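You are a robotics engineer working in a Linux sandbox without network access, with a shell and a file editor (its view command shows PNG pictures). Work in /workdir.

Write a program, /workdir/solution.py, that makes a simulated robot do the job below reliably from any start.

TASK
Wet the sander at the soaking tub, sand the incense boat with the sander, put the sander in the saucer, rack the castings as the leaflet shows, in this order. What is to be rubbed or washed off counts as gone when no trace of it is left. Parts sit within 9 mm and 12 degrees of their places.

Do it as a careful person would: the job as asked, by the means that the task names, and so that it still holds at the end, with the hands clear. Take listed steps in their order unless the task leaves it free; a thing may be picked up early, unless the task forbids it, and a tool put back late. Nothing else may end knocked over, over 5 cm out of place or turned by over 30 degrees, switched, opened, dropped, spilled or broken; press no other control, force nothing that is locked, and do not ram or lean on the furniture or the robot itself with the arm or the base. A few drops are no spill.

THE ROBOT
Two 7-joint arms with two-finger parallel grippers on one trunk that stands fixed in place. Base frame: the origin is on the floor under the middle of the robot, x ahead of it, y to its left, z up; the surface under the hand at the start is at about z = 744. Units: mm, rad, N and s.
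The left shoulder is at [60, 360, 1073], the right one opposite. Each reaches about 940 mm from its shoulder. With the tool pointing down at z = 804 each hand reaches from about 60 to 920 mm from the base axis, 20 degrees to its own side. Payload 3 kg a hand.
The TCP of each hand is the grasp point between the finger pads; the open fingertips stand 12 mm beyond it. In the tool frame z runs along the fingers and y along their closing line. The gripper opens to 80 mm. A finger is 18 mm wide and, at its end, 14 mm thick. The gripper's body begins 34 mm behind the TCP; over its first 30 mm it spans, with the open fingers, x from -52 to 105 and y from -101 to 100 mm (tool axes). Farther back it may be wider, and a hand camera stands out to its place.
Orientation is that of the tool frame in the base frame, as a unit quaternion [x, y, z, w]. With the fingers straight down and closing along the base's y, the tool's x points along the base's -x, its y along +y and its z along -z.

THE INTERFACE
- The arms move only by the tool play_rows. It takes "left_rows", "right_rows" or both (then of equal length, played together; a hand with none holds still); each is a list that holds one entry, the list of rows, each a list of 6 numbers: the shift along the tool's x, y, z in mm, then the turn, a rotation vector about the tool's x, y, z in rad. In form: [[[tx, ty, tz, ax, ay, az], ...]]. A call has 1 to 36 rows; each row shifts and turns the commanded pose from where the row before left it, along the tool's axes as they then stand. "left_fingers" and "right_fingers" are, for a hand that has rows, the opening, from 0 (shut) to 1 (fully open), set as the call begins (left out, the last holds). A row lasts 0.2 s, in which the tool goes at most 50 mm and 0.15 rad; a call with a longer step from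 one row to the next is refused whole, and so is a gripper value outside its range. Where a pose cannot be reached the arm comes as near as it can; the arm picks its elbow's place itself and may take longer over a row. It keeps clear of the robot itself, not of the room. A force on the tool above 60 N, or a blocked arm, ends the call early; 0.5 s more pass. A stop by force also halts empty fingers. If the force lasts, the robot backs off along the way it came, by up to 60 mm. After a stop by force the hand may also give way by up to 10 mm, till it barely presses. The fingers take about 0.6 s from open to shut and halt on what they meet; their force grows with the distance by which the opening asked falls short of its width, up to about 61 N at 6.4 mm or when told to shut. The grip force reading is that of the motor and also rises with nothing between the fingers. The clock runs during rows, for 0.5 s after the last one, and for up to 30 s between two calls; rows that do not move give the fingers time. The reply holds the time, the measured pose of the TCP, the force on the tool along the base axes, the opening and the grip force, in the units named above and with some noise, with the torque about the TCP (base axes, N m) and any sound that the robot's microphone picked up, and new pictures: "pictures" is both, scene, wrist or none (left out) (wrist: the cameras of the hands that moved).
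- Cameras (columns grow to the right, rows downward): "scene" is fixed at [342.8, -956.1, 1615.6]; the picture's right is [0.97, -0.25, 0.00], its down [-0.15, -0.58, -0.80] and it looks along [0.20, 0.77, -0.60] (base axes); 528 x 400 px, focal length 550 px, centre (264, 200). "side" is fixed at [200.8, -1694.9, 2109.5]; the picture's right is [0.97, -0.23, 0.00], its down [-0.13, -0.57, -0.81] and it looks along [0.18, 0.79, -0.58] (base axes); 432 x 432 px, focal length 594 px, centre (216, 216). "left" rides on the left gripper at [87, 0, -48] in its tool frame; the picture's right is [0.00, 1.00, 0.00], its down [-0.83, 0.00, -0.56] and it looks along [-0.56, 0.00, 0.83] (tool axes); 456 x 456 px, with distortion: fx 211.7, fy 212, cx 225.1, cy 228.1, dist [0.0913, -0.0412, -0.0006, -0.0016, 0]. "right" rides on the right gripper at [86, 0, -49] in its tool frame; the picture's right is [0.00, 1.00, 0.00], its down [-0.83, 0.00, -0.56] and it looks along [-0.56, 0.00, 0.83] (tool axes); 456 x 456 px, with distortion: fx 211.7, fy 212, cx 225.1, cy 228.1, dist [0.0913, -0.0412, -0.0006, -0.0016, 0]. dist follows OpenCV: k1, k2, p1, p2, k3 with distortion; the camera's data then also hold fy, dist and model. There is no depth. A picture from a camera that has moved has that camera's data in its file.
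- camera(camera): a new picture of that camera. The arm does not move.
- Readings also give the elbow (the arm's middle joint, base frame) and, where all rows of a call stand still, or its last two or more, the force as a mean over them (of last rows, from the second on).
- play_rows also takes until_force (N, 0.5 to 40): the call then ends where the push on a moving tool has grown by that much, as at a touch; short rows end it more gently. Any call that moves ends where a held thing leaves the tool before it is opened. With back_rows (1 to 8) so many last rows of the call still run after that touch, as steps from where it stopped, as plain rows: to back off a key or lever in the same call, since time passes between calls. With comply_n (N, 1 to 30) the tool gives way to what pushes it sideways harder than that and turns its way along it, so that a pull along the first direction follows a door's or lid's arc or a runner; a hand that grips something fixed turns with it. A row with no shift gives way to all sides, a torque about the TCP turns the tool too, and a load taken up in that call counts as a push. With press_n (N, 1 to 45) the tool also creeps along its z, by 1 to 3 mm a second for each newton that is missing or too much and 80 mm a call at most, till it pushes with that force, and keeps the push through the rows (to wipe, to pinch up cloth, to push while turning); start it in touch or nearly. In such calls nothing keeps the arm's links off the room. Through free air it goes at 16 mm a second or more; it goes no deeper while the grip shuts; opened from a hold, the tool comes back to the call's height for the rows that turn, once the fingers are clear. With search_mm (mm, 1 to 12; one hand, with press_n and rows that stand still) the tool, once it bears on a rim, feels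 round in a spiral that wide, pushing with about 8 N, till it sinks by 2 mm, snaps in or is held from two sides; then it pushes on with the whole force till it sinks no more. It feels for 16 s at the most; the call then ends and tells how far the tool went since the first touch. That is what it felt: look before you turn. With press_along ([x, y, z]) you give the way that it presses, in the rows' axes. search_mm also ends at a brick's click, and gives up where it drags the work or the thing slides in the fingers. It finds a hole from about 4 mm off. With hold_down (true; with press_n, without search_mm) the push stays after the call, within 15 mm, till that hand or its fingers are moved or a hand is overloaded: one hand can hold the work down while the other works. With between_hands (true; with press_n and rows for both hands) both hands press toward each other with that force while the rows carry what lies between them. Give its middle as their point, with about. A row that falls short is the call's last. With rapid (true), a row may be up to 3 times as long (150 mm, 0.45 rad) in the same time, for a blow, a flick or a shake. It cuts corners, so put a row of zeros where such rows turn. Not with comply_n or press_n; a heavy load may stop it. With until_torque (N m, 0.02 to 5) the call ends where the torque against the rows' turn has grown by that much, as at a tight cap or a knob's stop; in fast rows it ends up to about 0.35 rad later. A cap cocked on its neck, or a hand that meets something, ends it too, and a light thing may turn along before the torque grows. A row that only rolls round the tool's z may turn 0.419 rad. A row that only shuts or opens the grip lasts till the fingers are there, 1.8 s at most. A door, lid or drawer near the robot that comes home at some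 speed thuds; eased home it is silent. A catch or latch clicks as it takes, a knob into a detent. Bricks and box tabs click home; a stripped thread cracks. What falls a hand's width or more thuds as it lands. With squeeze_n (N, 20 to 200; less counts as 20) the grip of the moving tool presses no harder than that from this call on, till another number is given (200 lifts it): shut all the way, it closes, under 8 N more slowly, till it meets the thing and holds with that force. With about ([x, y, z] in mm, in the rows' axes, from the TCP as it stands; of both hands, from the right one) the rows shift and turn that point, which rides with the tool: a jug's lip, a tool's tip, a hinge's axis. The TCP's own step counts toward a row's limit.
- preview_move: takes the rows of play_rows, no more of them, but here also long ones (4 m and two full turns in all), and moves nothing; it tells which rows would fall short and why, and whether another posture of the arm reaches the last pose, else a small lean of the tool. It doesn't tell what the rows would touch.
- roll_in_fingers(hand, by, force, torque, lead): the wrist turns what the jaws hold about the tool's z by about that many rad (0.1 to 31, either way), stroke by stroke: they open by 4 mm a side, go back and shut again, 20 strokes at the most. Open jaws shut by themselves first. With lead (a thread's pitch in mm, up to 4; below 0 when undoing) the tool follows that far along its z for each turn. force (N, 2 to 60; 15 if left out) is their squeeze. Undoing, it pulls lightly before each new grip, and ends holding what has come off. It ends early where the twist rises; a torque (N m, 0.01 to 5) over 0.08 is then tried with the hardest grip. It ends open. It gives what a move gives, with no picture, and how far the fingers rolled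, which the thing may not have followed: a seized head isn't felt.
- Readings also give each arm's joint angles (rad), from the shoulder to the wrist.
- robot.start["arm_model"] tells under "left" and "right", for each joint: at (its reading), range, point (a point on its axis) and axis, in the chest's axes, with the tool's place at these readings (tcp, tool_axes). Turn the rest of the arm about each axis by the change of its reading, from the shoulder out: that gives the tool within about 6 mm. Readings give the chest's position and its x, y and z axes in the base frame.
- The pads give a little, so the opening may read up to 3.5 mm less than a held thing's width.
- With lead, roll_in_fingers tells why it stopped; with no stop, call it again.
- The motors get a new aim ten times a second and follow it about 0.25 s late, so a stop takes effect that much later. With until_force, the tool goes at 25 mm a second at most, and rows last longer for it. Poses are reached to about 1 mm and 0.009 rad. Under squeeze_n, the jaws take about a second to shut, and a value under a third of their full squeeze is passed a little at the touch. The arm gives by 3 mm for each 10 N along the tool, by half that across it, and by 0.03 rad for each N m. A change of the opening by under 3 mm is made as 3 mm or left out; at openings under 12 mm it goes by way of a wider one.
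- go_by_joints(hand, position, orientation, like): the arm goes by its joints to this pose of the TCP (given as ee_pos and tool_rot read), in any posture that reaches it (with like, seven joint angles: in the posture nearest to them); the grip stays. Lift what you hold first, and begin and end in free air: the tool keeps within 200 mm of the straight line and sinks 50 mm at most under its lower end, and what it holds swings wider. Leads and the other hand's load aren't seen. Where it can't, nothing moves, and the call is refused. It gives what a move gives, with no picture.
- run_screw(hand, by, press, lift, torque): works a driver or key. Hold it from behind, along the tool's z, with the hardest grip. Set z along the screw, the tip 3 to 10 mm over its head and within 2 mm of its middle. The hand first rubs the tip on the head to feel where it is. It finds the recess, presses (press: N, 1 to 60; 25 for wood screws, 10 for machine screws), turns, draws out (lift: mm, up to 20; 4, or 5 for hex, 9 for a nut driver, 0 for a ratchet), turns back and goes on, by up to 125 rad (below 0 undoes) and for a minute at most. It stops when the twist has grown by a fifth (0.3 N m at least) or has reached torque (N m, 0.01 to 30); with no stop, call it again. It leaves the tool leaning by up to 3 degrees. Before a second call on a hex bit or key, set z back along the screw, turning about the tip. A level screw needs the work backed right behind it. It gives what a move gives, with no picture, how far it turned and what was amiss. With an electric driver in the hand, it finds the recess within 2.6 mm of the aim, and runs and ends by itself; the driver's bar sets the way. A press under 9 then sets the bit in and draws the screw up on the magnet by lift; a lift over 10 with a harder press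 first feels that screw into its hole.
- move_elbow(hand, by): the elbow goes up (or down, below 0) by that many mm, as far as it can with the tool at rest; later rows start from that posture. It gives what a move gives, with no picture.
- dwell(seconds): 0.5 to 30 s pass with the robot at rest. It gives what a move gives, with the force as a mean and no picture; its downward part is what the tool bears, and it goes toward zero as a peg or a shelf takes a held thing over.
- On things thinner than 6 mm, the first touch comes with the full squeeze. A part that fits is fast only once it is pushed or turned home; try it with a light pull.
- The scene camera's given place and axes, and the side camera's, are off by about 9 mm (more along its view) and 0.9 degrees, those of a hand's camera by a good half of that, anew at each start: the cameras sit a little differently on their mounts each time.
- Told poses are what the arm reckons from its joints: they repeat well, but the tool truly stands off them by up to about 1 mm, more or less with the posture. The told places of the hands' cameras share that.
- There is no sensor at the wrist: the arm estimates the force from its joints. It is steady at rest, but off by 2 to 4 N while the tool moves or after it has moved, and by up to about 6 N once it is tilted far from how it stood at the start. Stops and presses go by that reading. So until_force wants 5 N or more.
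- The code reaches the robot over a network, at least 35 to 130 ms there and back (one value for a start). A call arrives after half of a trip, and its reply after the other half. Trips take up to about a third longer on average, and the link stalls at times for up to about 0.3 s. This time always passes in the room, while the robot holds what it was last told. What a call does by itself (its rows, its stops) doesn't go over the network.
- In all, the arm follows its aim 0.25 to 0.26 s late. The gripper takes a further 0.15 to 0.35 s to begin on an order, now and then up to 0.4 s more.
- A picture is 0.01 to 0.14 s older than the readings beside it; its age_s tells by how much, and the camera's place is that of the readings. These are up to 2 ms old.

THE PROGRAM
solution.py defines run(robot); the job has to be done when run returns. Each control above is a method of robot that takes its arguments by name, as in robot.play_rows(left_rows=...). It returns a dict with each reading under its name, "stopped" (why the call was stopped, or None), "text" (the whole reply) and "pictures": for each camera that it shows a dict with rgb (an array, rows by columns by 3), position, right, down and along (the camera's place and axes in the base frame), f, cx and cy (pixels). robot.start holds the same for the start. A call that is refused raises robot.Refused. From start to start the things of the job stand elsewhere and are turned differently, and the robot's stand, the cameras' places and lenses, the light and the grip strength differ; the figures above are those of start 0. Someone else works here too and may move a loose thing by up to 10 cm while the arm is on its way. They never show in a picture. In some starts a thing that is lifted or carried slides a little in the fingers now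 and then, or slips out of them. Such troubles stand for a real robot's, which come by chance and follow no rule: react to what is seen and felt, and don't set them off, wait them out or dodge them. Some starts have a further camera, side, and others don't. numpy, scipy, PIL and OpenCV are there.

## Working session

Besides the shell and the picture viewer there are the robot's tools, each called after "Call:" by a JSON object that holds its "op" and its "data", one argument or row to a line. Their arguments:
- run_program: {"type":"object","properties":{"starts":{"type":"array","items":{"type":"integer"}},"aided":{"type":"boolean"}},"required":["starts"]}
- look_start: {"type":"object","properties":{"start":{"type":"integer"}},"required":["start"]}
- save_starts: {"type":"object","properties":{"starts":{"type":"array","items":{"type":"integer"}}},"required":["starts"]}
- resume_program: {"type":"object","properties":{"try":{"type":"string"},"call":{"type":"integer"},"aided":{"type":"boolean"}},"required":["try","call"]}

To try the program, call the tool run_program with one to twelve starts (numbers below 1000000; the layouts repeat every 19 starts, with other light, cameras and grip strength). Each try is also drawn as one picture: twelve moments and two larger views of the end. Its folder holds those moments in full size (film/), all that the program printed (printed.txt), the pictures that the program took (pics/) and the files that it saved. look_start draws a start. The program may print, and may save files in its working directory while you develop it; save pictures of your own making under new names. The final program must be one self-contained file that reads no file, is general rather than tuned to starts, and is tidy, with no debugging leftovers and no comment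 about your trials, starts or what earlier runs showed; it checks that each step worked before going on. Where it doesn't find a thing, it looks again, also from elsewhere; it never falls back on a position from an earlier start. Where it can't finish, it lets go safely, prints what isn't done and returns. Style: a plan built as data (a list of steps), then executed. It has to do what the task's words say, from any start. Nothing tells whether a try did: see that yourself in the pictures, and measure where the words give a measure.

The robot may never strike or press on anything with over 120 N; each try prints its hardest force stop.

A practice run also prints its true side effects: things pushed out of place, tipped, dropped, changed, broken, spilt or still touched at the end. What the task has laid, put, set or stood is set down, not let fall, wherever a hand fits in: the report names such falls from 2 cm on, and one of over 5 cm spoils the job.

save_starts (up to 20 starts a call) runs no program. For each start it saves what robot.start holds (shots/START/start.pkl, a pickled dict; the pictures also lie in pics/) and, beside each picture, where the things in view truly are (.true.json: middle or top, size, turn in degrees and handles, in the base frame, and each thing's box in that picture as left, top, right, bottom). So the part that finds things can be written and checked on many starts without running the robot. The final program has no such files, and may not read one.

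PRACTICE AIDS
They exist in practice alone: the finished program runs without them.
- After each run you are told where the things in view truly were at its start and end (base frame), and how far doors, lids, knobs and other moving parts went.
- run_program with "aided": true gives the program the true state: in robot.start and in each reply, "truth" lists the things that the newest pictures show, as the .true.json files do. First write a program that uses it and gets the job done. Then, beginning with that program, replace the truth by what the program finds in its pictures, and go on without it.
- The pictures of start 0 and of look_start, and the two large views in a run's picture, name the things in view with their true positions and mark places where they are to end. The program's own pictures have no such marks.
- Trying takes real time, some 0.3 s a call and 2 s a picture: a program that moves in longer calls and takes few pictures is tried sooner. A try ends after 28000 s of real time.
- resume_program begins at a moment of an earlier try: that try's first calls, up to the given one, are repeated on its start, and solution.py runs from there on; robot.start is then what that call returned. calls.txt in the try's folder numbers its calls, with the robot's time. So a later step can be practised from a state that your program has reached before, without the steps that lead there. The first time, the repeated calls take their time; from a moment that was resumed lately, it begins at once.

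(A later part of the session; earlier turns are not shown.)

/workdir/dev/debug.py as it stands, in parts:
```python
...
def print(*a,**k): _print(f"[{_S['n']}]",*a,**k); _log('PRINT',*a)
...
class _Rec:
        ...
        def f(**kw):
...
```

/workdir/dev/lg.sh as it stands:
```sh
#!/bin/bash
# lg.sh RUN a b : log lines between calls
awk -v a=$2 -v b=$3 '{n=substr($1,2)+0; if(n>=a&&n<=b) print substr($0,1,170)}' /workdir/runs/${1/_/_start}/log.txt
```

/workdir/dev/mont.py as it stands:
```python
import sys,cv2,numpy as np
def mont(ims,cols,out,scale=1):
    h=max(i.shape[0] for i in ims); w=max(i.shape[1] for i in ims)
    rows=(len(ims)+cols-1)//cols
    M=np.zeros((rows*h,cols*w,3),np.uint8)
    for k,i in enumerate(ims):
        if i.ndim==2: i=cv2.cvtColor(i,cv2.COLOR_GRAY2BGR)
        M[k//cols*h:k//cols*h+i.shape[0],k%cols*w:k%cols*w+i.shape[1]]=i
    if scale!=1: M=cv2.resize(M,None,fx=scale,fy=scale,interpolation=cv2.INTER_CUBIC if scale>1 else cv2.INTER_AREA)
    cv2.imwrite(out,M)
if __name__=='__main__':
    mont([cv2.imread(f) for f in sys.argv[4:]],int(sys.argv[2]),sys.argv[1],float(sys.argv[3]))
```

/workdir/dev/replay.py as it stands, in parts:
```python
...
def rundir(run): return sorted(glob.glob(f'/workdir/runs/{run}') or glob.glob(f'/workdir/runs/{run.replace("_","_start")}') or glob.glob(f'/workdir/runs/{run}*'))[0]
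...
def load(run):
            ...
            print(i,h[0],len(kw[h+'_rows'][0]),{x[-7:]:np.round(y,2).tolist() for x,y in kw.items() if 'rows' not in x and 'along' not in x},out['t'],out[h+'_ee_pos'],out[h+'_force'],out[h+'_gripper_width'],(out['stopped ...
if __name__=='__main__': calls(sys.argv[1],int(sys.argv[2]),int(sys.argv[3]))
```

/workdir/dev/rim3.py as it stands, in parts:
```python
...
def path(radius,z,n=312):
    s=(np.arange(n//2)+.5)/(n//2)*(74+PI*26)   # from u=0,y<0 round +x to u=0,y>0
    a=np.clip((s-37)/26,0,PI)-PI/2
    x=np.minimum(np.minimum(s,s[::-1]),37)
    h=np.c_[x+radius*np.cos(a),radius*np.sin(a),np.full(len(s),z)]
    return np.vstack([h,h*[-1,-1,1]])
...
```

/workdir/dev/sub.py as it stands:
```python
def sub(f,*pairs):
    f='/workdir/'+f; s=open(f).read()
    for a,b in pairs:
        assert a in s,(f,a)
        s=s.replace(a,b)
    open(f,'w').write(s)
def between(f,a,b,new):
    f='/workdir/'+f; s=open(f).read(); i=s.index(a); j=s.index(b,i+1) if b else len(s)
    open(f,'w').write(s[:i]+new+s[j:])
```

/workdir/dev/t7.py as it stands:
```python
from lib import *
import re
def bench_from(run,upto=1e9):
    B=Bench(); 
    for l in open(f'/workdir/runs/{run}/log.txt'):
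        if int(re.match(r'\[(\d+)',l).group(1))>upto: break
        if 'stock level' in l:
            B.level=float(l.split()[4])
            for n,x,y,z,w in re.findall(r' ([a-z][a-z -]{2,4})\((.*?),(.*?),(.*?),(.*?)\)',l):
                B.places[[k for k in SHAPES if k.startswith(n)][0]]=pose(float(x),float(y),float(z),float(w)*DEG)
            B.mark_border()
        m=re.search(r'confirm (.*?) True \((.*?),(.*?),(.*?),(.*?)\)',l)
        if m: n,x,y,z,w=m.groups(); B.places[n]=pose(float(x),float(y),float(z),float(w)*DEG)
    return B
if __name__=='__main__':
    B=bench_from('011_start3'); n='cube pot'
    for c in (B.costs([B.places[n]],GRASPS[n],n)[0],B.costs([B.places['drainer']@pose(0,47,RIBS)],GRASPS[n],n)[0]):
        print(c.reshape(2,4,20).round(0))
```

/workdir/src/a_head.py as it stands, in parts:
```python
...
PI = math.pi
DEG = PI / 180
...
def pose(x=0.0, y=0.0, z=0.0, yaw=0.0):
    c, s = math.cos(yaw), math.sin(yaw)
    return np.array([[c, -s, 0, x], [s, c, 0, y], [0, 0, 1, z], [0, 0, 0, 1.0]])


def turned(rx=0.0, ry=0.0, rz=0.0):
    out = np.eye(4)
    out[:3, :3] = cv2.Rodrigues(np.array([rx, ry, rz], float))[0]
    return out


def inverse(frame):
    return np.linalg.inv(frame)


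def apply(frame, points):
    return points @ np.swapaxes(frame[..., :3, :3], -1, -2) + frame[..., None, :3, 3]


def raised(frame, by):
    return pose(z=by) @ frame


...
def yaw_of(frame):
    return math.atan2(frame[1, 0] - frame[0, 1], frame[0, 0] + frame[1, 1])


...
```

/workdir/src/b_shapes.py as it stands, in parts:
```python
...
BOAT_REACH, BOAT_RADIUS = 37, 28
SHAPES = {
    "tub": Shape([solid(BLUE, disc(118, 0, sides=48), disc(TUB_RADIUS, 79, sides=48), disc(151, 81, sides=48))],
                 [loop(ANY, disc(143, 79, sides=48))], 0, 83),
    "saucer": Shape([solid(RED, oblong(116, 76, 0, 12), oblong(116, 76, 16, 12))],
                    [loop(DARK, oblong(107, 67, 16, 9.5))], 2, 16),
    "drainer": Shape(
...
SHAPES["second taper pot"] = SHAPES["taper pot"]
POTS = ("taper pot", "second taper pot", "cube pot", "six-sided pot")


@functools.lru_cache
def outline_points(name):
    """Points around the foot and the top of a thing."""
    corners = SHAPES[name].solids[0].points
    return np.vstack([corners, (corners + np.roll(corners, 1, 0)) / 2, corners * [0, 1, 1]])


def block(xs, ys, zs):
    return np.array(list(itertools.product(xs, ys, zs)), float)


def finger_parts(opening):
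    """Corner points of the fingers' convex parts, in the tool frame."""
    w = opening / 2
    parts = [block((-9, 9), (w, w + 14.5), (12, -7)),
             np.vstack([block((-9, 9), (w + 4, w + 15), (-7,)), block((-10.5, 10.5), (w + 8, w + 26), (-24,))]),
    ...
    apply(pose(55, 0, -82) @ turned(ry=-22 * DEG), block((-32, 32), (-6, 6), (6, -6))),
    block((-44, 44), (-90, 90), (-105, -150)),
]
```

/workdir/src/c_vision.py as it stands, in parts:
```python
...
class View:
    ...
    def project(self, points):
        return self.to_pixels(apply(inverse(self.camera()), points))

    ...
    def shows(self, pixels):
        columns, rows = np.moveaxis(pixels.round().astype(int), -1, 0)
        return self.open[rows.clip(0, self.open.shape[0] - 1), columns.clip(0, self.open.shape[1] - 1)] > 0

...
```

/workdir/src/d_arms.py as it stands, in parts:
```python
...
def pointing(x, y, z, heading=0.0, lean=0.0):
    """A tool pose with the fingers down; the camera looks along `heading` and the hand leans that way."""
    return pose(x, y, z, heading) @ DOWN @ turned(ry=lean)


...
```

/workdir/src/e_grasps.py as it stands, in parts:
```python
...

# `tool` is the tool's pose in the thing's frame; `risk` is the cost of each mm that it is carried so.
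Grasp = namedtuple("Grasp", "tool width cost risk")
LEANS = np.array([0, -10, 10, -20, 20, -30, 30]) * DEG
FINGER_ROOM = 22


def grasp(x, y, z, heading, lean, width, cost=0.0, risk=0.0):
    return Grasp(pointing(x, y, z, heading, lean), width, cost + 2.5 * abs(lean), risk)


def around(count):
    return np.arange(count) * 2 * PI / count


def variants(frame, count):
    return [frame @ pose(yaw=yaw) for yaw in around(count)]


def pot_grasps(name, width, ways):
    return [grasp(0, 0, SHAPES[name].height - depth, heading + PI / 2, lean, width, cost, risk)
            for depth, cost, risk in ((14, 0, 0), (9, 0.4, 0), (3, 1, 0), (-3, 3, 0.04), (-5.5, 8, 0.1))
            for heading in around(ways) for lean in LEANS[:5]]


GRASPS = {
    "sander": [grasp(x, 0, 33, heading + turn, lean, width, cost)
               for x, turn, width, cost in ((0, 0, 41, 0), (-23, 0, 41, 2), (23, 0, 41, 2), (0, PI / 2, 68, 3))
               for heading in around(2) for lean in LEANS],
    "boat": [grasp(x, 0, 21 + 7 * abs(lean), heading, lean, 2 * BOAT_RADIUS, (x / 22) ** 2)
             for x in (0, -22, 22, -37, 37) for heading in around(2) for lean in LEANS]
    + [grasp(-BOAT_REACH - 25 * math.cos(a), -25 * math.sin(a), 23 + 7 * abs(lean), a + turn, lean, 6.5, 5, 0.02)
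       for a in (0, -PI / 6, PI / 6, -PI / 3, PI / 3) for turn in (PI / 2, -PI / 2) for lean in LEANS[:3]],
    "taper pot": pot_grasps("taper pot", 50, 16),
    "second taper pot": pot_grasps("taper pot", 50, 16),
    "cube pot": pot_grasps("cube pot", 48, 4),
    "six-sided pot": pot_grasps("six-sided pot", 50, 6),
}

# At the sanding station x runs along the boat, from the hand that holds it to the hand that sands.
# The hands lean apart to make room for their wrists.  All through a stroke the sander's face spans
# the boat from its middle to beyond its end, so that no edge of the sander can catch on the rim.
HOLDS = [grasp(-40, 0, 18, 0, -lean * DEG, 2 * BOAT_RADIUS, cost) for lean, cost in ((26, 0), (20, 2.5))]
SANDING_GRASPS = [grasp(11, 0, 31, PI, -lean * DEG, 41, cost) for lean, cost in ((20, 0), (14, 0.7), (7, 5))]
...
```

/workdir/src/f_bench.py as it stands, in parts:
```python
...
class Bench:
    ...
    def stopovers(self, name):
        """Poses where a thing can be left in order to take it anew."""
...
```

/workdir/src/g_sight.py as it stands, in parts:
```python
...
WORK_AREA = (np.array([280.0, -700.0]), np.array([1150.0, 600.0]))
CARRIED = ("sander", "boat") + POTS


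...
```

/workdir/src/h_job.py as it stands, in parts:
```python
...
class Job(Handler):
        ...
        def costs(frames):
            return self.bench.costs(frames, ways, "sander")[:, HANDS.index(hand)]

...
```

```bash
cd /workdir; cat dev/t5.py; python3 -c "
import pickle,numpy as np,math
L=pickle.load(open('dev/layouts.pkl','rb'))
for s,(p,o) in sorted(L.items()):
    print(s,' '.join(f'{n[:4]}({f[0,3]:.0f},{f[1,3]:.0f},{math.degrees(math.atan2(f[1,0],f[0,0])):.0f})' for n,f in p.items() if 'pot' not in n), 'others',o if isinstance(o,(int,str)) else [x if isinstance(x,str) else x.get('name') for x in o])
"; nproc
```

```text
from lib import *
L=pickle.load(open('dev/layouts.pkl','rb'))
def fm(f): return f"({f[0,3]:.0f},{f[1,3]:.0f},{yaw_of(f)/DEG:.0f})"
def lean(g): return round(math.asin(g.tool[2,0])/DEG)
def carry(B,name,goals,hands=HANDS,held=None):
    out=[]
    for i in range(4):
        try: leg=B.route(name,B.places[name],goals,hands,held)
        except Setback as e: out.append('FAIL'); break
        c=[B.costs([f],[leg.grasp],name)[0,HANDS.index(leg.hand),0] for f in (B.places[name],leg.target)]
        done=any(leg.target is g for g in goals)
        out.append(f"{leg.hand[0]} w{leg.grasp.width:.0f} z{leg.grasp.tool[2,3]-SHAPES[name].height:.0f} l{lean(leg.grasp)} {c[0]:.1f}/{c[1]:.1f}"+('' if done else fm(leg.target)))
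        B.places[name]=leg.target; held=None
        if done: break
    return name[:4]+': '+' > '.join(out)
def sym(f,n): return [f@pose(yaw=a) for a in around(n)]
for s in map(int,sys.argv[1:]) if len(sys.argv)>1 else range(19):
    t=time.time(); B=Bench(); B.places=dict(L[s][0]); B.level=B.places['tub'][2,3]; B.mark_border()
    try: st=B.station('left',SANDING_GRASPS)
    except Setback as e: print(s,e); continue
    c=B.station_costs([st.frame],'left',[st.sanding]).min()
    print(s,'station',fm(st.frame),lean(st.hold),lean(st.sanding),round(stroke_start(st.hold,st.sanding)),round(c,1),'t',round(time.time()-t,1),carry(B,'boat',sym(st.frame,2)),
      'pick',B.costs(sym(B.places['sander'],2),[st.sanding],'sander')[:,0,0],'dip',B.costs(sym(raised(B.places['tub'],22),24),[st.sanding],'sander')[:,0,0].min().round(1))
    B.places.pop('sander')
    o=[carry(B,'boat',[B.places['boat']@pose(yaw=PI)],['right'])]
    B.places['sander']=raised(st.frame,200)
    o.append(carry(B,'sander',sym(raised(B.places['saucer'],3.5),2),HANDS,Leg('left',st.sanding,None)))
    D=B.places['drainer']
    o.append(carry(B,'boat',[D@pose(*POCKET,12)])); print('    ',' | '.join(o)); o=[]
    for n,p,k in zip(POTS,PEGS,(1,1,4,6)): o.append(carry(B,n,sym(D@pose(p[0],p[1],16),k if k>1 else 16)))
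    print('    ',' | '.join(o),round(time.time()-t,1))
0 sand(524,30,71) tub(572,300,105) boat(634,92,9) drai(733,-137,-83) sauc(539,-162,-70) leaf(914,104,-79) others ['liner flask']
1 sand(493,-41,56) tub(569,205,92) boat(624,-93,-26) drai(668,-370,2) sauc(479,-272,-91) leaf(862,-39,-85) others ['liner flask', 'soap pump', 'pump stand', 'dispenser sleeve', 'soap holder']
2 sand(552,19,152) tub(626,256,100) boat(762,40,-122) drai(760,-237,-88) sauc(561,-114,83) others ['liner flask', 'soap pump', 'soap holder']
3 sand(635,-33,174) tub(730,203,99) boat(807,-54,34) drai(833,-339,-91) sauc(646,-235,-94) others []
4 sand(488,-177,-151) tub(616,29,80) boat(610,-226,136) drai(580,-460,-107) sauc(379,-380,-95) leaf(842,-256,-102) others ['liner flask', 'soap pump', 'pump stand', 'dispenser sleeve', 'soap holder']
5 sand(565,79,59) tub(587,299,101) boat(727,80,21) drai(729,-179,-92) sauc(537,-95,-78) others []
6 sand(595,23,112) tub(540,289,99) boat(724,54,-98) drai(727,-172,-75) sauc(548,-144,-79) others ['liner flask']
7 sand(624,-167,178) tub(591,129,91) boat(561,-72,-176) drai(656,-405,-88) sauc(487,-340,-100) others []
8 sand(613,-123,-157) tub(724,94,84) boat(746,-174,-31) drai(753,-395,-103) sauc(595,-301,-90) others []
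9 sand(582,-214,-21) tub(686,30,87) boat(737,-295,-3) drai(703,-482,-97) sauc(536,-358,-93) others []
10 sand(473,-95,178) tub(526,217,105) boat(584,-40,57) drai(680,-251,-71) sauc(521,-339,-81) leaf(854,50,-74) others ['liner flask', 'soap pump', 'soap holder', 'dispenser sleeve', 'pump stand']
11 sand(508,-144,38) tub(613,164,88) boat(685,-87,162) drai(665,-338,89) sauc(508,-269,-84) others ['liner flask', 'soap pump']
12 sand(565,59,154) tub(577,409,105) boat(683,198,0) drai(783,-74,-84) sauc(589,-70,-89) others ['liner flask', 'soap pump', 'soap holder']
13 sand(532,-185,79) tub(661,46,82) boat(656,-191,163) drai(612,-432,-101) sauc(471,-323,71) others []
14 sand(486,26,109) tub(548,253,103) boat(621,-10,-119) drai(677,-253,12) leaf(856,106,-77) sauc(495,-107,121) others ['liner flask', 'soap pump']
15 sand(602,-92,-180) tub(670,196,94) boat(762,-45,113) drai(734,-306,-77) sauc(552,-199,-76) others ['liner flask', 'soap holder', 'soap pump']
16 sand(609,-61,35) tub(621,194,94) boat(788,-33,-73) drai(733,-296,-99) sauc(546,-244,-81) leaf(944,-23,-87) others ['liner flask', 'soap pump']
17 sand(532,-105,-92) tub(570,232,9) boat(647,-13,-49) drai(730,-267,-73) sauc(552,-235,-73) others ['liner flask', 'soap pump']
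18 sand(510,-230,41) tub(679,-38,74) boat(695,-320,176) drai(618,-522,-106) sauc(481,-351,-116) others []
2
```

```bash
cd /workdir; dev/lg.sh 022_8 30 200 | cut -c1-150; ls runs/022_start8 runs/022_start8/film
```

```text
[35 t104] stock level 744.6 tub(724.2,95.1,744.6,0)0.76 leafl(992.7,-197.2,744.6,-97)0.91 drain(754.6,-396.3,744.6,-103)0.63 sauce(594.8,-300.3,744.6,
[35 t104] mounts [ 1.6  0.4 -1.3 -0.1  2.3 -9.7] [-2.3 -0.6 -3.4  0.6  0.5 -1.1]
[35 t104] station left (706.4,-151.0,744.6,90) [-20, -14]
[35 t104] take right boat w56 z1 l0
[38 t132]   confirm boat True (746.2,-174.6,744.6,-31) 0.92 err [0.2, -0.6, -0.4] 0.3 tilt 0
[42 t142]   took True 54.6
[42 t142] set down right (706.4,-151.0,744.6,-90)
[44 t145]   in hand boat  [0.4, -0.1, 0.6] 0.3 err [-0.1, 0.2, 0.1] 0.3 tilt 0
[48 t153]   lowered 0.9 [0.2, 1.0, 2.4]
[52 t158]   confirm boat True (706.6,-150.9,744.6,-90) 0.93 err [-0.4, 0.1, -0.4] -0.1 tilt 0
[52 t158] take left sander w41 z-9 l-14
[57 t173]   confirm sander True (613.6,-121.7,744.6,-157) 0.74 err [0.6, 1.3, -0.4] -0.3 tilt 0
[61 t182]   took True 40.2
[63 t187]   in hand sander  [0.3, -0.1, 0.5] -0.9 err [0.9, 0.1, 0.1] 0.2 tilt 0
[63 t187]   confirm tub True (724.2,95.1,744.6,0) 0.87 err [0.2, 1.1, 0.1] 0.0 tilt 0
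[68 t200] sand half 3
[68 t200] take right boat w56 z-2 l-20
[72 t216]   confirm boat True (706.6,-151.0,744.6,-90) 0.93 err [-0.4, -0.0, -0.4] -0.2 tilt 0
[76 t225]   took True 54.6
[88 t265] PRINT sand the incense boat: the strokes were cut short: out of reach
[94 t273] station left (626.4,-151.0,744.6,75) [-26, -14]
[94 t273] take right boat w56 z1 l0
[99 t287]   confirm boat True (707.6,-151.3,744.6,-89) 0.94 err [-0.4, -0.3, -0.4] -0.4 tilt 0
[103 t296]   took True 54.6
[103 t296] set down right (626.4,-151.0,744.6,-105)
[105 t299]   in hand boat  [0.5, -0.6, 0.6] 0.6 err [-1.0, -0.4, 0.9] 0.1 tilt 0
[109 t307]   lowered 0.7 [-1.3, -0.3, -1.7]
[113 t312]   confirm boat True (627.1,-149.3,744.6,-105) 0.95 err [0.1, 0.7, -0.4] 0.1 tilt 0
[119 t327]   in hand sander  [-0.2, -0.1, -0.1] -0.1 err [0.7, 0.7, -0.4] 0.1 tilt 1
[119 t327]   confirm tub True (724.2,95.1,744.6,0) 0.84 err [0.2, 1.1, 0.1] 0.0 tilt 0
[124 t340] sand half 3
[124 t340] take right boat w56 z-2 l-26
[128 t354]   confirm boat True (627.2,-149.7,744.6,-105) 0.92 err [0.2, 0.3, -0.4] -0.0 tilt 0
[132 t364]   took True 55.0
[164 t477]   confirm boat True (627.1,-149.5,744.6,-105) 0.93 err [0.1, 0.5, -0.4] -0.1 tilt 0
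[166 t481]   confirm boat True (627.1,-148.8,744.6,-105) 0.93 err [0.1, 1.2, -0.4] -0.1 tilt 0
[166 t481] smooth True
[166 t481] sanded 3
[166 t481] take right boat w56 z1 l0
[168 t485]   confirm boat True (626.9,-149.6,744.6,-105) 0.95 err [-0.1, 0.4, -0.4] -0.2 tilt 0
[172 t494]   took True 54.6
[172 t494] set down right (686.4,-161.0,744.6,-60)
[174 t497]   in hand boat  [-0.1, -0.2, 0.2] 0.3 err [0.1, 0.1, 0.2] -0.0 tilt 0
[178 t505]   lowered 0.3 [-1.0, 1.2, -0.3]
[182 t510]   confirm boat True (686.4,-160.9,744.6,-60) 0.95 err [0.4, 0.1, -0.4] -0.1 tilt 0
[182 t510] take right boat w56 z1 l0
[185 t518]     search drainer (723.4,-439.4,744.6,-104) 0.81
[185 t518]   confirm drainer True (723.4,-439.4,744.6,-104) 0.81 err [1.4, -2.4, -0.4] -0.1 tilt 0
[185 t518] PRINT sand the incense boat: the drainer is not where it was
[190 t525] take right boat w56 z1 l0
[192 t527]   confirm boat True (686.7,-159.4,744.6,-60) 0.89 err [0.7, 1.6, -0.4] -0.3 tilt 0
[196 t536]   took True 54.6
[196 t536] set down right (626.4,-151.0,744.6,75)
[198 t542]   in hand boat  [-0.1, -0.8, -0.3] 0.5 err [-1.1, -0.4, -0.9] -0.3 tilt 0
runs/022_start8:
calls.txt
film
film.png
log.pkl
log.txt
pics
printed.txt
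solution.py

runs/022_start8/film:
00_0s.png
01_29s.png
02_84s.png
03_131s.png
04_172s.png
05_223s.png
06_283s.png
07_356s.png
08_440s.png
09_546s.png
10_687s.png
11_827s.png
```

View /workdir/runs/022_start8/film.png

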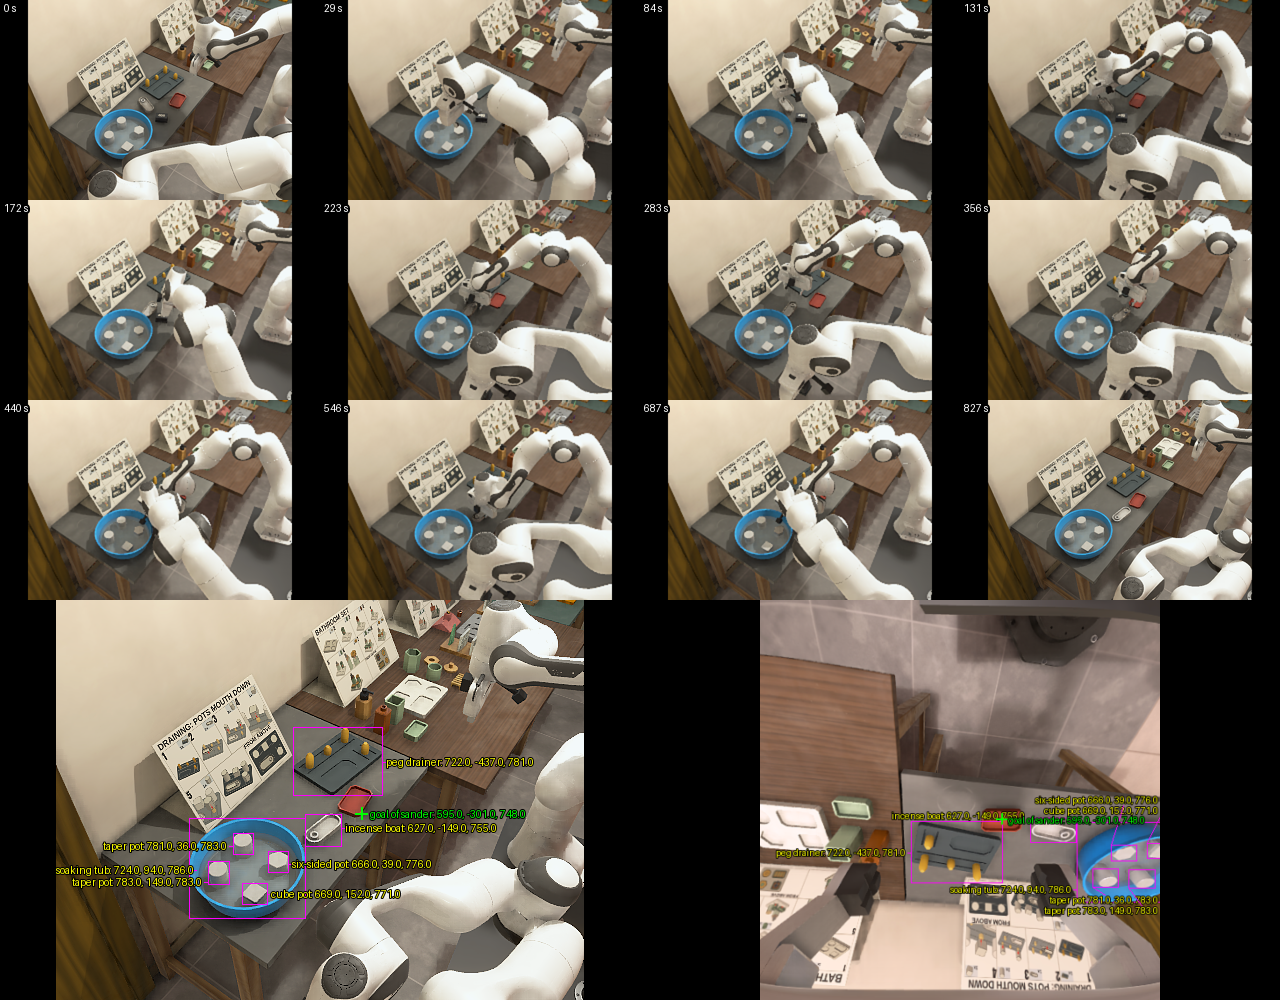

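```bash
cd /workdir; cat > dev/top.py <<'EOF'
# top-down mosaic of the table plane from the survey views
from replay import *
def top(run,n=15):
    V,C,log=load(run)
    ns=[i for i,(k,kw,o) in enumerate(log,1) if k=='camera'][:n]
    from t7 import bench_from
    B=bench_from(rundir(run).split('/')[-1],36)
    xs,ys=np.meshgrid(np.arange(1100,250,-2.),np.arange(650,-750,-2.),indexing='ij')
    P=np.dstack([xs,ys,np.full(xs.shape,B.level)])
    st=[]
    for i in ns:
        v=V[i]; px=v.project(P); im=cv2.remap(v.rgb,px.astype(np.float32),None,cv2.INTER_LINEAR).astype(float); im[~v.shows(px)]=np.nan; st.append(im)
    import warnings; warnings.simplefilter('ignore')
    im=np.nan_to_num(np.nanmedian(st,0)).astype(np.uint8)[...,::-1].copy()
    pts=B.border.points[B.border.vertices]; cv2.polylines(im,[np.c_[(650-pts[:,1])/2,(1100-pts[:,0])/2].astype(np.int32)],True,(0,0,255),1)
    cv2.putText(im,run,(5,20),0,.6,(0,255,255),2)
    return im
if __name__=='__main__':
    ims=[top(r) for r in sys.argv[1:]]
    cv2.imwrite('/workdir/view/m1.png',np.vstack([np.hstack(ims[i:i+2]) for i in range(0,len(ims),2)]))
EOF
python3 dev/top.py 022_8 022_9 022_13 022_7 022_1 022_12 && echo ok
```

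```text
ok
```

View /workdir/view/m1.png

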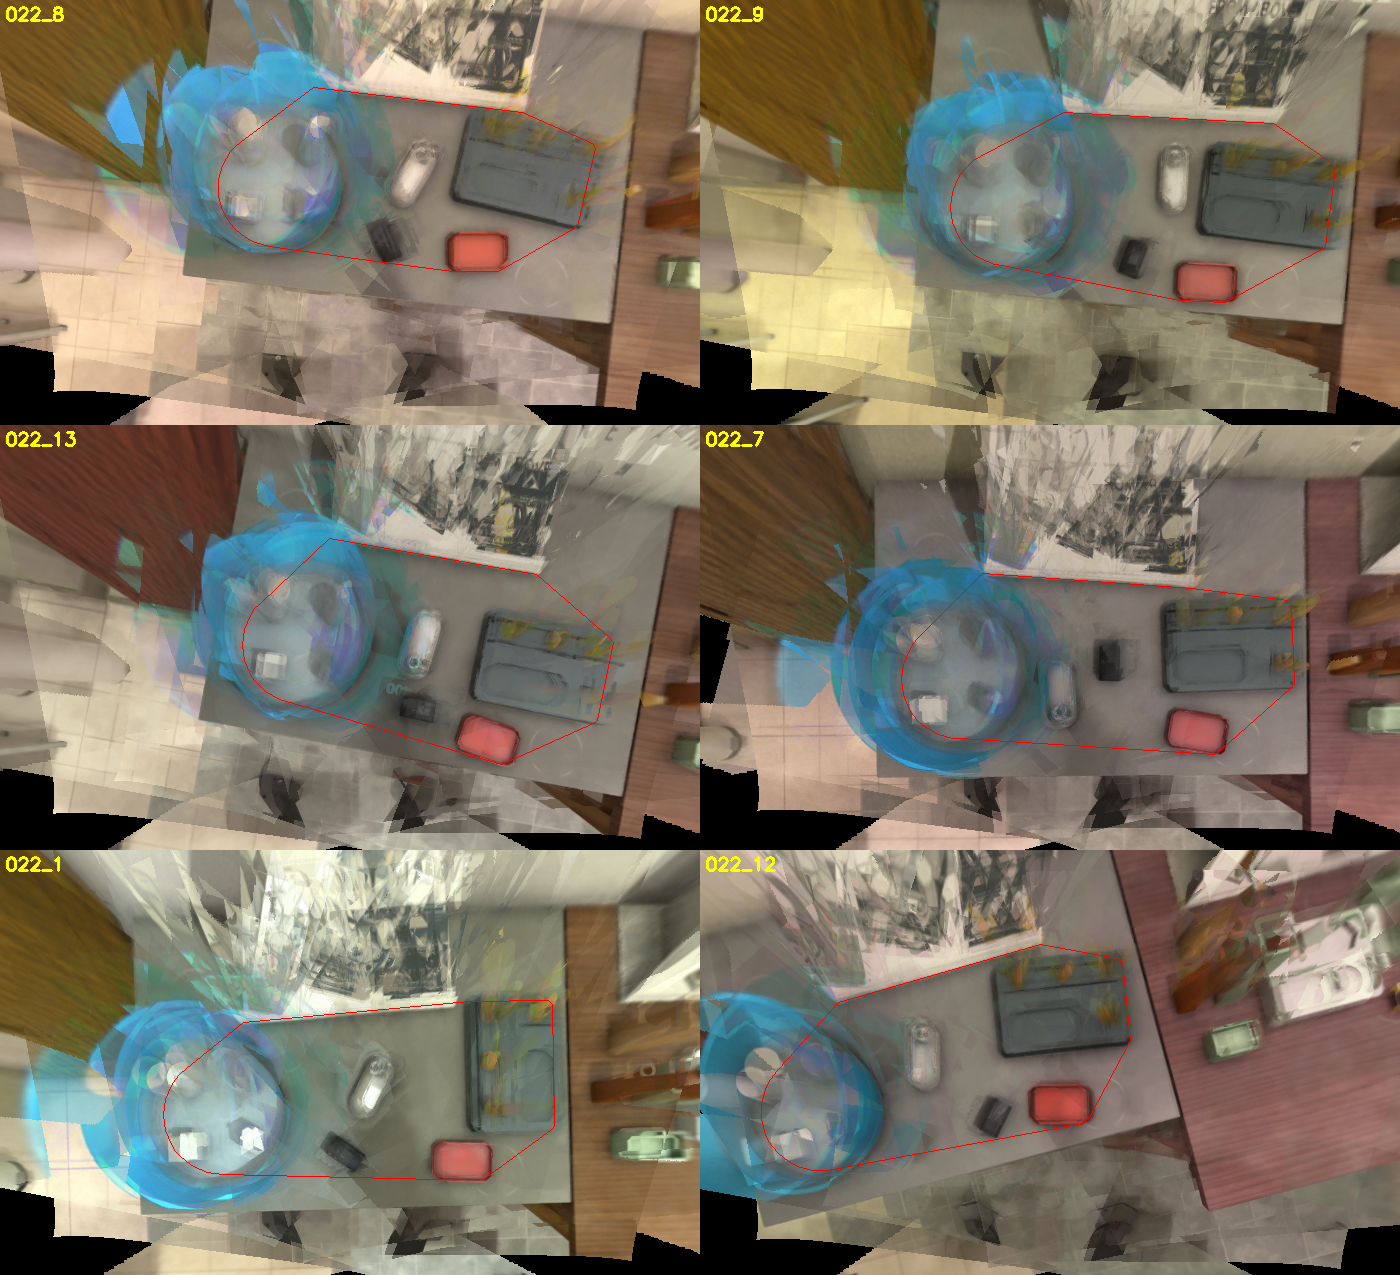

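```bash
cd /workdir; dev/lg.sh 022_8 200 400 | cut -c1-150 | tail -32; cat > dev/t11.py <<'EOF'
from t7 import *
B=bench_from('022_start8'); n='sander'; B.places.pop('sander')
print({k:(round(f[0,3]),round(f[1,3]),round(yaw_of(f)/DEG)) for k,f in B.places.items()})
goals=variants(B.places['saucer']@pose(z=3.5),2)
print(B.costs(goals,GRASPS[n],n).min(0).min(-1), B.costs(goals,SANDING_GRASPS,n))
st=B.stopovers(n); print(len(st),sorted({(round(f[0,3]),round(f[1,3])) for f in st}))
print(B.costs(st,SANDING_GRASPS,n)[:,0,1])
EOF
cd dev; python3 t11.py
```

```text
[202 t550]   lowered -0.1 [1.1, -0.3, -0.5]
[206 t555]   confirm boat True (627.0,-149.8,744.6,75) 0.93 err [0.0, -0.8, -0.4] 0.2 tilt 0
[211 t569]   in hand sander  [0.2, -0.4, 0.4] 0.2 err [0.6, 0.9, -0.1] -0.1 tilt 1
[211 t569]   confirm tub True (724.2,95.2,744.6,0) 0.85 err [0.2, 1.2, 0.1] 0.0 tilt 0
[216 t582] sand half 0
[216 t582] take right boat w56 z-2 l-26
[220 t596]   confirm boat True (627.2,-149.5,744.6,75) 0.91 err [0.2, -0.5, -0.4] 0.1 tilt 0
[224 t606]   took True 55.0
[256 t721]   confirm boat True (627.2,-149.1,744.6,75) 0.92 err [0.2, -0.1, -0.4] -0.3 tilt 0
[258 t724]   confirm boat True (627.1,-148.3,744.6,75) 0.93 err [0.1, 0.7, -0.4] -0.1 tilt 0
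[258 t724] smooth True
[258 t724] sanded 0
[258 t724] PRINT put the sander in the saucer: no hand can bring the sander to its place
[263 t731] PRINT put the sander in the saucer: no hand can bring the sander to its place
[267 t737] PRINT put the sander in the saucer: no hand can bring the sander to its place
[271 t742] PRINT put the sander in the saucer: no hand can bring the sander to its place
[275 t748] PRINT put the sander in the saucer: no hand can bring the sander to its place
[279 t754] PRINT put the sander in the saucer: no hand can bring the sander to its place
[283 t759] PRINT put the sander in the saucer: no hand can bring the sander to its place
[287 t765] PRINT put the sander in the saucer: no hand can bring the sander to its place
[295 t781] PRINT draw the hands back: the left hand fell short: out of reach
[300 t788] PRINT draw the hands back: the left hand fell short: out of reach
[305 t794] PRINT draw the hands back: the left hand fell short: out of reach
[310 t801] PRINT draw the hands back: the left hand fell short: out of reach
[315 t807] PRINT draw the hands back: the left hand fell short: out of reach
[320 t814] PRINT draw the hands back: the left hand fell short: out of reach
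[325 t820] PRINT draw the hands back: the left hand fell short: out of reach
[330 t827] PRINT draw the hands back: the left hand fell short: out of reach
[330 t827] PRINT Not done: put the sander in the saucer; rack the incense boat; rack a taper pot; rack the other taper pot; rack the cube pot; rack th
[330 t827] end cpu 96
{'tub': (724, 95, 0), 'leaflet': (993, -197, -97), 'drainer': (723, -439, -104), 'saucer': (595, -300, 91), 'boat': (627, -148, 75), 'taper pot': (782, 150, 0), 'second taper pot': (780, 37, 0), 'six-sided pot': (666, 40, 24), 'cube pot': (669, 153, -7)}
[3.96 1.58] [[[ inf  inf  inf]
  [ inf  inf  inf]]

 [[ inf  inf  inf]
  [2.5  2.27 2.06]]]
108 [(676, -251), (686, -181), (716, -111), (726, -221), (746, -161), (786, -231), (796, -131), (826, -271), (826, -181), (836, -91), (866, -41)]
[ inf  inf  inf  inf  inf  inf  inf  inf  inf  inf  inf  inf  inf  inf  inf  inf  inf  inf  inf  inf  inf  inf  inf  inf  inf  inf  inf  inf  inf  inf  inf  inf  inf
  inf  inf  inf  inf  inf  inf  inf  inf  inf  inf  inf  inf  inf  inf  inf  inf  inf  inf  inf  inf  inf  inf  inf  inf  inf  inf  inf  inf  inf  inf  inf  inf  inf
  inf  inf  inf  inf  inf  inf  inf  inf  inf 3.58  inf  inf  inf  inf  inf  inf  inf  inf  inf  inf  inf  inf  inf  inf  inf  inf  inf  inf  inf  inf  inf  inf  inf
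  inf  inf  inf  inf  inf  inf  inf  inf  inf]
```

```bash
cd /workdir; cp -r src dev/src_bak_022; cat dev/sub.py; python3 - <<'EOF'
import sys; sys.path.insert(0,'dev')
from sub import *
sub('src/b_shapes.py',
('''POTS = ("taper pot", "second taper pot", "cube pot", "six-sided pot")
''','''POTS = ("taper pot", "second taper pot", "cube pot", "six-sided pot")
CARRIED = ("sander", "boat") + POTS
FIXTURES = ("tub", "leaflet", "drainer", "saucer")


def middle(name, frame):
    return frame[:3, 3] + frame[:3, 2] * SHAPES[name].height / 2


def resting(name, *quarter_turns):
    """The pose in which a thing, tipped about x and y, lies on the plane z = 0 with its middle over the origin."""
    frame = turned(*np.multiply(quarter_turns, PI / 2)) @ pose(z=-SHAPES[name].height / 2)
    return raised(frame, -apply(frame, SHAPES[name].solids[0].points)[:, 2].min())


TIPPED = {"sander": [(1, 0), (-1, 0), (2, 0), (0, 1), (0, -1)], **dict.fromkeys(POTS, [(0, 1), (0, 2)])}
RESTS = {name: [pose()] + [resting(name, *way) for way in TIPPED.get(name, [])] for name in SHAPES}
'''),
('''    block((-44, 44), (-90, 90), (-105, -150)),
''','''    block((-44, 44), (-90, 90), (-105, -150)),
    block((-105, 105), (-90, 90), (-175, -270)),
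'''))
between('src/e_grasps.py','# `tool` is the tool','# At the sanding station','''# `tool` is the tool's pose in the thing's frame; `risk` is the cost of each mm that it is carried so.
Grasp = namedtuple("Grasp", "tool width cost risk")
LEANS = np.array([0, -10, 10, -20, 20, -30, 30]) * DEG
STEEPEST_LEAN = 61 * DEG
FINGER_ROOM = 22


def grasp(x, y, z, heading, lean, width, cost=0.0, risk=0.0):
    return Grasp(pointing(x, y, z, heading, lean), width, cost, risk)


def spun(chosen, yaw):
    return chosen._replace(tool=pose(yaw=yaw) @ chosen.tool)


def around(count):
    return np.arange(count) * 2 * PI / count


def variants(frame, count):
    return [frame @ pose(yaw=yaw) for yaw in around(count)]


def same_turns(name):
    """Turns about its own axis that leave a thing the same."""
    return around(SHAPES[name].symmetry or 16)


def all_round(name, axes, width, depth):
    """Grasps for a thing that has tipped over: from all sides about the y of `axes`, which sit at its middle."""
    centre, grasps = pose(z=SHAPES[name].height / 2) @ axes, []
    core = (apply(inverse(centre), SHAPES[name].solids[0].points).max(0) - depth).clip(0)
    for quarter, lean in itertools.product(around(4), np.array([0, 15, 30, 37, 45, 53, 60, 75]) * DEG):
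        tool = pointing(0, 0, 0, 0, quarter + lean)
        tool[:3, 3] = core * (-3 * tool[:3, 2]).clip(-1, 1)
        grasps += [Grasp(centre @ tool @ pose(yaw=roll), width, 2, 0) for roll in around(2)]
    return grasps


def pot_grasps(name, width, lying_width):
    height = SHAPES[name].height
    return ([grasp(0, 0, height - depth, PI / 2, lean, width, cost, risk) for lean in LEANS[:5]
             for depth, cost, risk in ((14, 0, 0), (9, 0.4, 0), (3, 1, 0), (-3, 3, 0.04), (-5.5, 8, 0.1))]
            + all_round(name, pose(), lying_width, (21, 0, 12))[::2]
            + [Grasp(pose(z=height / 2) @ turned(rx=PI / 2) @ pointing(-14, 0, 0, heading, lean + way * PI / 2), height, 4, 0.01)
               for heading, way in ((0, 1), (PI, -1)) for lean in LEANS[:5]])


GRASPS = {
    "sander": [grasp(x, 0, 33, heading + turn, lean, width, cost)
               for x, turn, width, cost in ((0, 0, 41, 0), (-23, 0, 41, 2), (23, 0, 41, 2), (0, PI / 2, 68, 3))
               for heading in around(2) for lean in LEANS]
    + all_round("sander", pose(), 41, (14, 0, 12)) + all_round("sander", pose(yaw=PI / 2), 68, (12, 0, 12)),
    "boat": [grasp(x, 0, 21 + 7 * abs(lean), heading, lean, 2 * BOAT_RADIUS, (x / 22) ** 2)
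             for x in (0, -22, 22, -37, 37) for heading in around(2) for lean in LEANS]
    + [grasp(-BOAT_REACH - 25 * math.cos(a), -25 * math.sin(a), 23 + 7 * abs(lean), a + turn, lean, 6.5, 5, 0.02)
       for a in (0, -PI / 6, PI / 6, -PI / 3, PI / 3) for turn in (PI / 2, -PI / 2) for lean in LEANS[:3]],
    "taper pot": pot_grasps("taper pot", 50, 50),
    "second taper pot": pot_grasps("taper pot", 50, 50),
    "cube pot": pot_grasps("cube pot", 48, 48),
    "six-sided pot": pot_grasps("six-sided pot", 50, 57),
}

''')
sub('src/e_grasps.py',('((26, 0), (20, 2.5))','((26, 0), (20, 4))'))
sub('src/g_sight.py',('''CARRIED = ("sander", "boat") + POTS
''',''))
EOF
cat > dev/t12.py <<'EOF'
from lib import *
for n in ('taper pot','cube pot','six-sided pot','sander'):
    P=SHAPES[n].solids[0].points
    print(n,len(GRASPS[n]))
    for g in GRASPS[n][25 if 'pot' in n else 56:][::1 if n=='taper pot' else 3]:
        q=apply(inverse(g.tool),P); print('  ',g.tool[:3,3].round(0),g.tool[:3,2].round(2),'palm',round(34+q[:,2].min(),1),'w',round(np.ptp(q[:,1]),1),g.width)
EOF
python3 dev/t12.py | head -60; grep -h "station" runs/022_start1/log.txt
```

```text
def sub(f,*pairs):
    f='/workdir/'+f; s=open(f).read()
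    for a,b in pairs:
        assert a in s,(f,a)
        s=s.replace(a,b)
    open(f,'w').write(s)
def between(f,a,b,new):
    f='/workdir/'+f; s=open(f).read(); i=s.index(a); j=s.index(b,i+1) if b else len(s)
    open(f,'w').write(s[:i]+new+s[j:])
taper pot 67
   [ 0.  0. 56.] [ 0.  0. -1.] palm 22.0 w 50.0 50
   [ 3.  0. 56.] [-0.26  0.   -0.97] palm 17.1 w 50.0 50
   [ 4.  0. 56.] [-0.5   0.   -0.87] palm 13.9 w 50.0 50
   [ 4.  0. 56.] [-0.6  0.  -0.8] palm 12.7 w 50.0 50
   [ 4.  0. 56.] [-0.71  0.   -0.71] palm 11.7 w 50.0 50
   [ 4.  0. 56.] [-0.8  0.  -0.6] palm 11.2 w 50.0 50
   [ 4.  0. 56.] [-0.87  0.   -0.5 ] palm 10.8 w 50.0 50
   [ 4.  0. 51.] [-0.97  0.   -0.26] palm 9.9 w 50.0 50
   [ 4.  0. 34.] [-1.  0. -0.] palm 13.0 w 50.0 50
   [ 4.  0. 17.] [-0.97  0.    0.26] palm 9.3 w 50.0 50
   [ 4.  0. 12.] [-0.87  0.    0.5 ] palm 9.8 w 50.0 50
   [ 4.  0. 12.] [-0.8  0.   0.6] palm 10.0 w 50.0 50
   [ 4.  0. 12.] [-0.71  0.    0.71] palm 10.7 w 50.0 50
   [ 4.  0. 12.] [-0.6  0.   0.8] palm 11.8 w 50.0 50
   [ 4.  0. 12.] [-0.5   0.    0.87] palm 13.1 w 50.0 50
   [ 3.  0. 12.] [-0.26  0.    0.97] palm 16.7 w 50.0 50
   [ 0.  0. 12.] [-0.  0.  1.] palm 22.0 w 50.0 50
   [-3.  0. 12.] [0.26 0.   0.97] palm 16.7 w 50.0 50
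   [-4.  0. 12.] [0.5  0.   0.87] palm 13.1 w 50.0 50
   [-4.  0. 12.] [0.6 0.  0.8] palm 11.8 w 50.0 50
   [-4.  0. 12.] [0.71 0.   0.71] palm 10.7 w 50.0 50
   [-4.  0. 12.] [0.8 0.  0.6] palm 10.0 w 50.0 50
   [-4.  0. 12.] [0.87 0.   0.5 ] palm 9.8 w 50.0 50
   [-4.  0. 17.] [0.97 0.   0.26] palm 9.3 w 50.0 50
   [-4.  0. 34.] [1. 0. 0.] palm 13.0 w 50.0 50
   [-4.  0. 51.] [ 0.97  0.   -0.26] palm 9.9 w 50.0 50
   [-4.  0. 56.] [ 0.87  0.   -0.5 ] palm 10.8 w 50.0 50
   [-4.  0. 56.] [ 0.8  0.  -0.6] palm 11.2 w 50.0 50
   [-4.  0. 56.] [ 0.71  0.   -0.71] palm 11.7 w 50.0 50
   [-4.  0. 56.] [ 0.6  0.  -0.8] palm 12.7 w 50.0 50
   [-4.  0. 56.] [ 0.5   0.   -0.87] palm 13.9 w 50.0 50
   [-3.  0. 56.] [ 0.26  0.   -0.97] palm 17.1 w 50.0 50
   [-14.   0.  34.] [-1.  0. -0.] palm -5.0 w 68.0 68
   [-14.   0.  34.] [-0.98  0.17 -0.  ] palm -4.7 w 68.0 68
   [-14.   0.  34.] [-0.98 -0.17  0.  ] palm -4.7 w 68.0 68
   [-14.   0.  34.] [-0.94  0.34 -0.  ] palm -4.1 w 68.0 68
   [-14.   0.  34.] [-0.94 -0.34  0.  ] palm -4.1 w 68.0 68
   [-14.   0.  34.] [-1.  0.  0.] palm -5.0 w 68.0 68
   [-14.   0.  34.] [-0.98 -0.17  0.  ] palm -4.7 w 68.0 68
   [-14.   0.  34.] [-0.98  0.17  0.  ] palm -4.7 w 68.0 68
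   [-14.   0.  34.] [-0.94 -0.34  0.  ] palm -4.1 w 68.0 68
   [-14.   0.  34.] [-0.94  0.34  0.  ] palm -4.1 w 68.0 68
cube pot 67
   [ 0.  0. 32.] [ 0.  0. -1.] palm 22.0 w 48.0 48
   [ 3.  0. 32.] [-0.6  0.  -0.8] palm 12.7 w 48.0 48
   [ 3.  0. 32.] [-0.87  0.   -0.5 ] palm 10.8 w 48.0 48
   [ 3.  0. 14.] [-0.97  0.    0.26] palm 10.0 w 48.0 48
   [ 3.  0. 12.] [-0.71  0.    0.71] palm 10.7 w 48.0 48
   [ 2.  0. 12.] [-0.26  0.    0.97] palm 16.8 w 48.0 48
   [-3.  0. 12.] [0.5  0.   0.87] palm 13.1 w 48.0 48
   [-3.  0. 12.] [0.8 0.  0.6] palm 10.0 w 48.0 48
   [-3.  0. 22.] [1. 0. 0.] palm 13.0 w 48.0 48
   [-3.  0. 32.] [ 0.8  0.  -0.6] palm 11.2 w 48.0 48
   [-3.  0. 32.] [ 0.5   0.   -0.87] palm 13.9 w 48.0 48
   [-14.   0.  22.] [-0.98  0.17 -0.  ] palm -7.0 w 44.0 44
   [-14.   0.  22.] [-0.94 -0.34  0.  ] palm -8.7 w 44.0 44
   [-14.   0.  22.] [-0.98  0.17  0.  ] palm -7.0 w 44.0 44
six-sided pot 67
   [ 0.  0. 42.] [ 0.  0. -1.] palm 22.0 w 57.7 57
[34 t104] station right (580.1,-100.8,745.3,-120) [-26, -14]
[105 t259] station right (580.1,-100.8,745.3,-60) [-26, -14]
```

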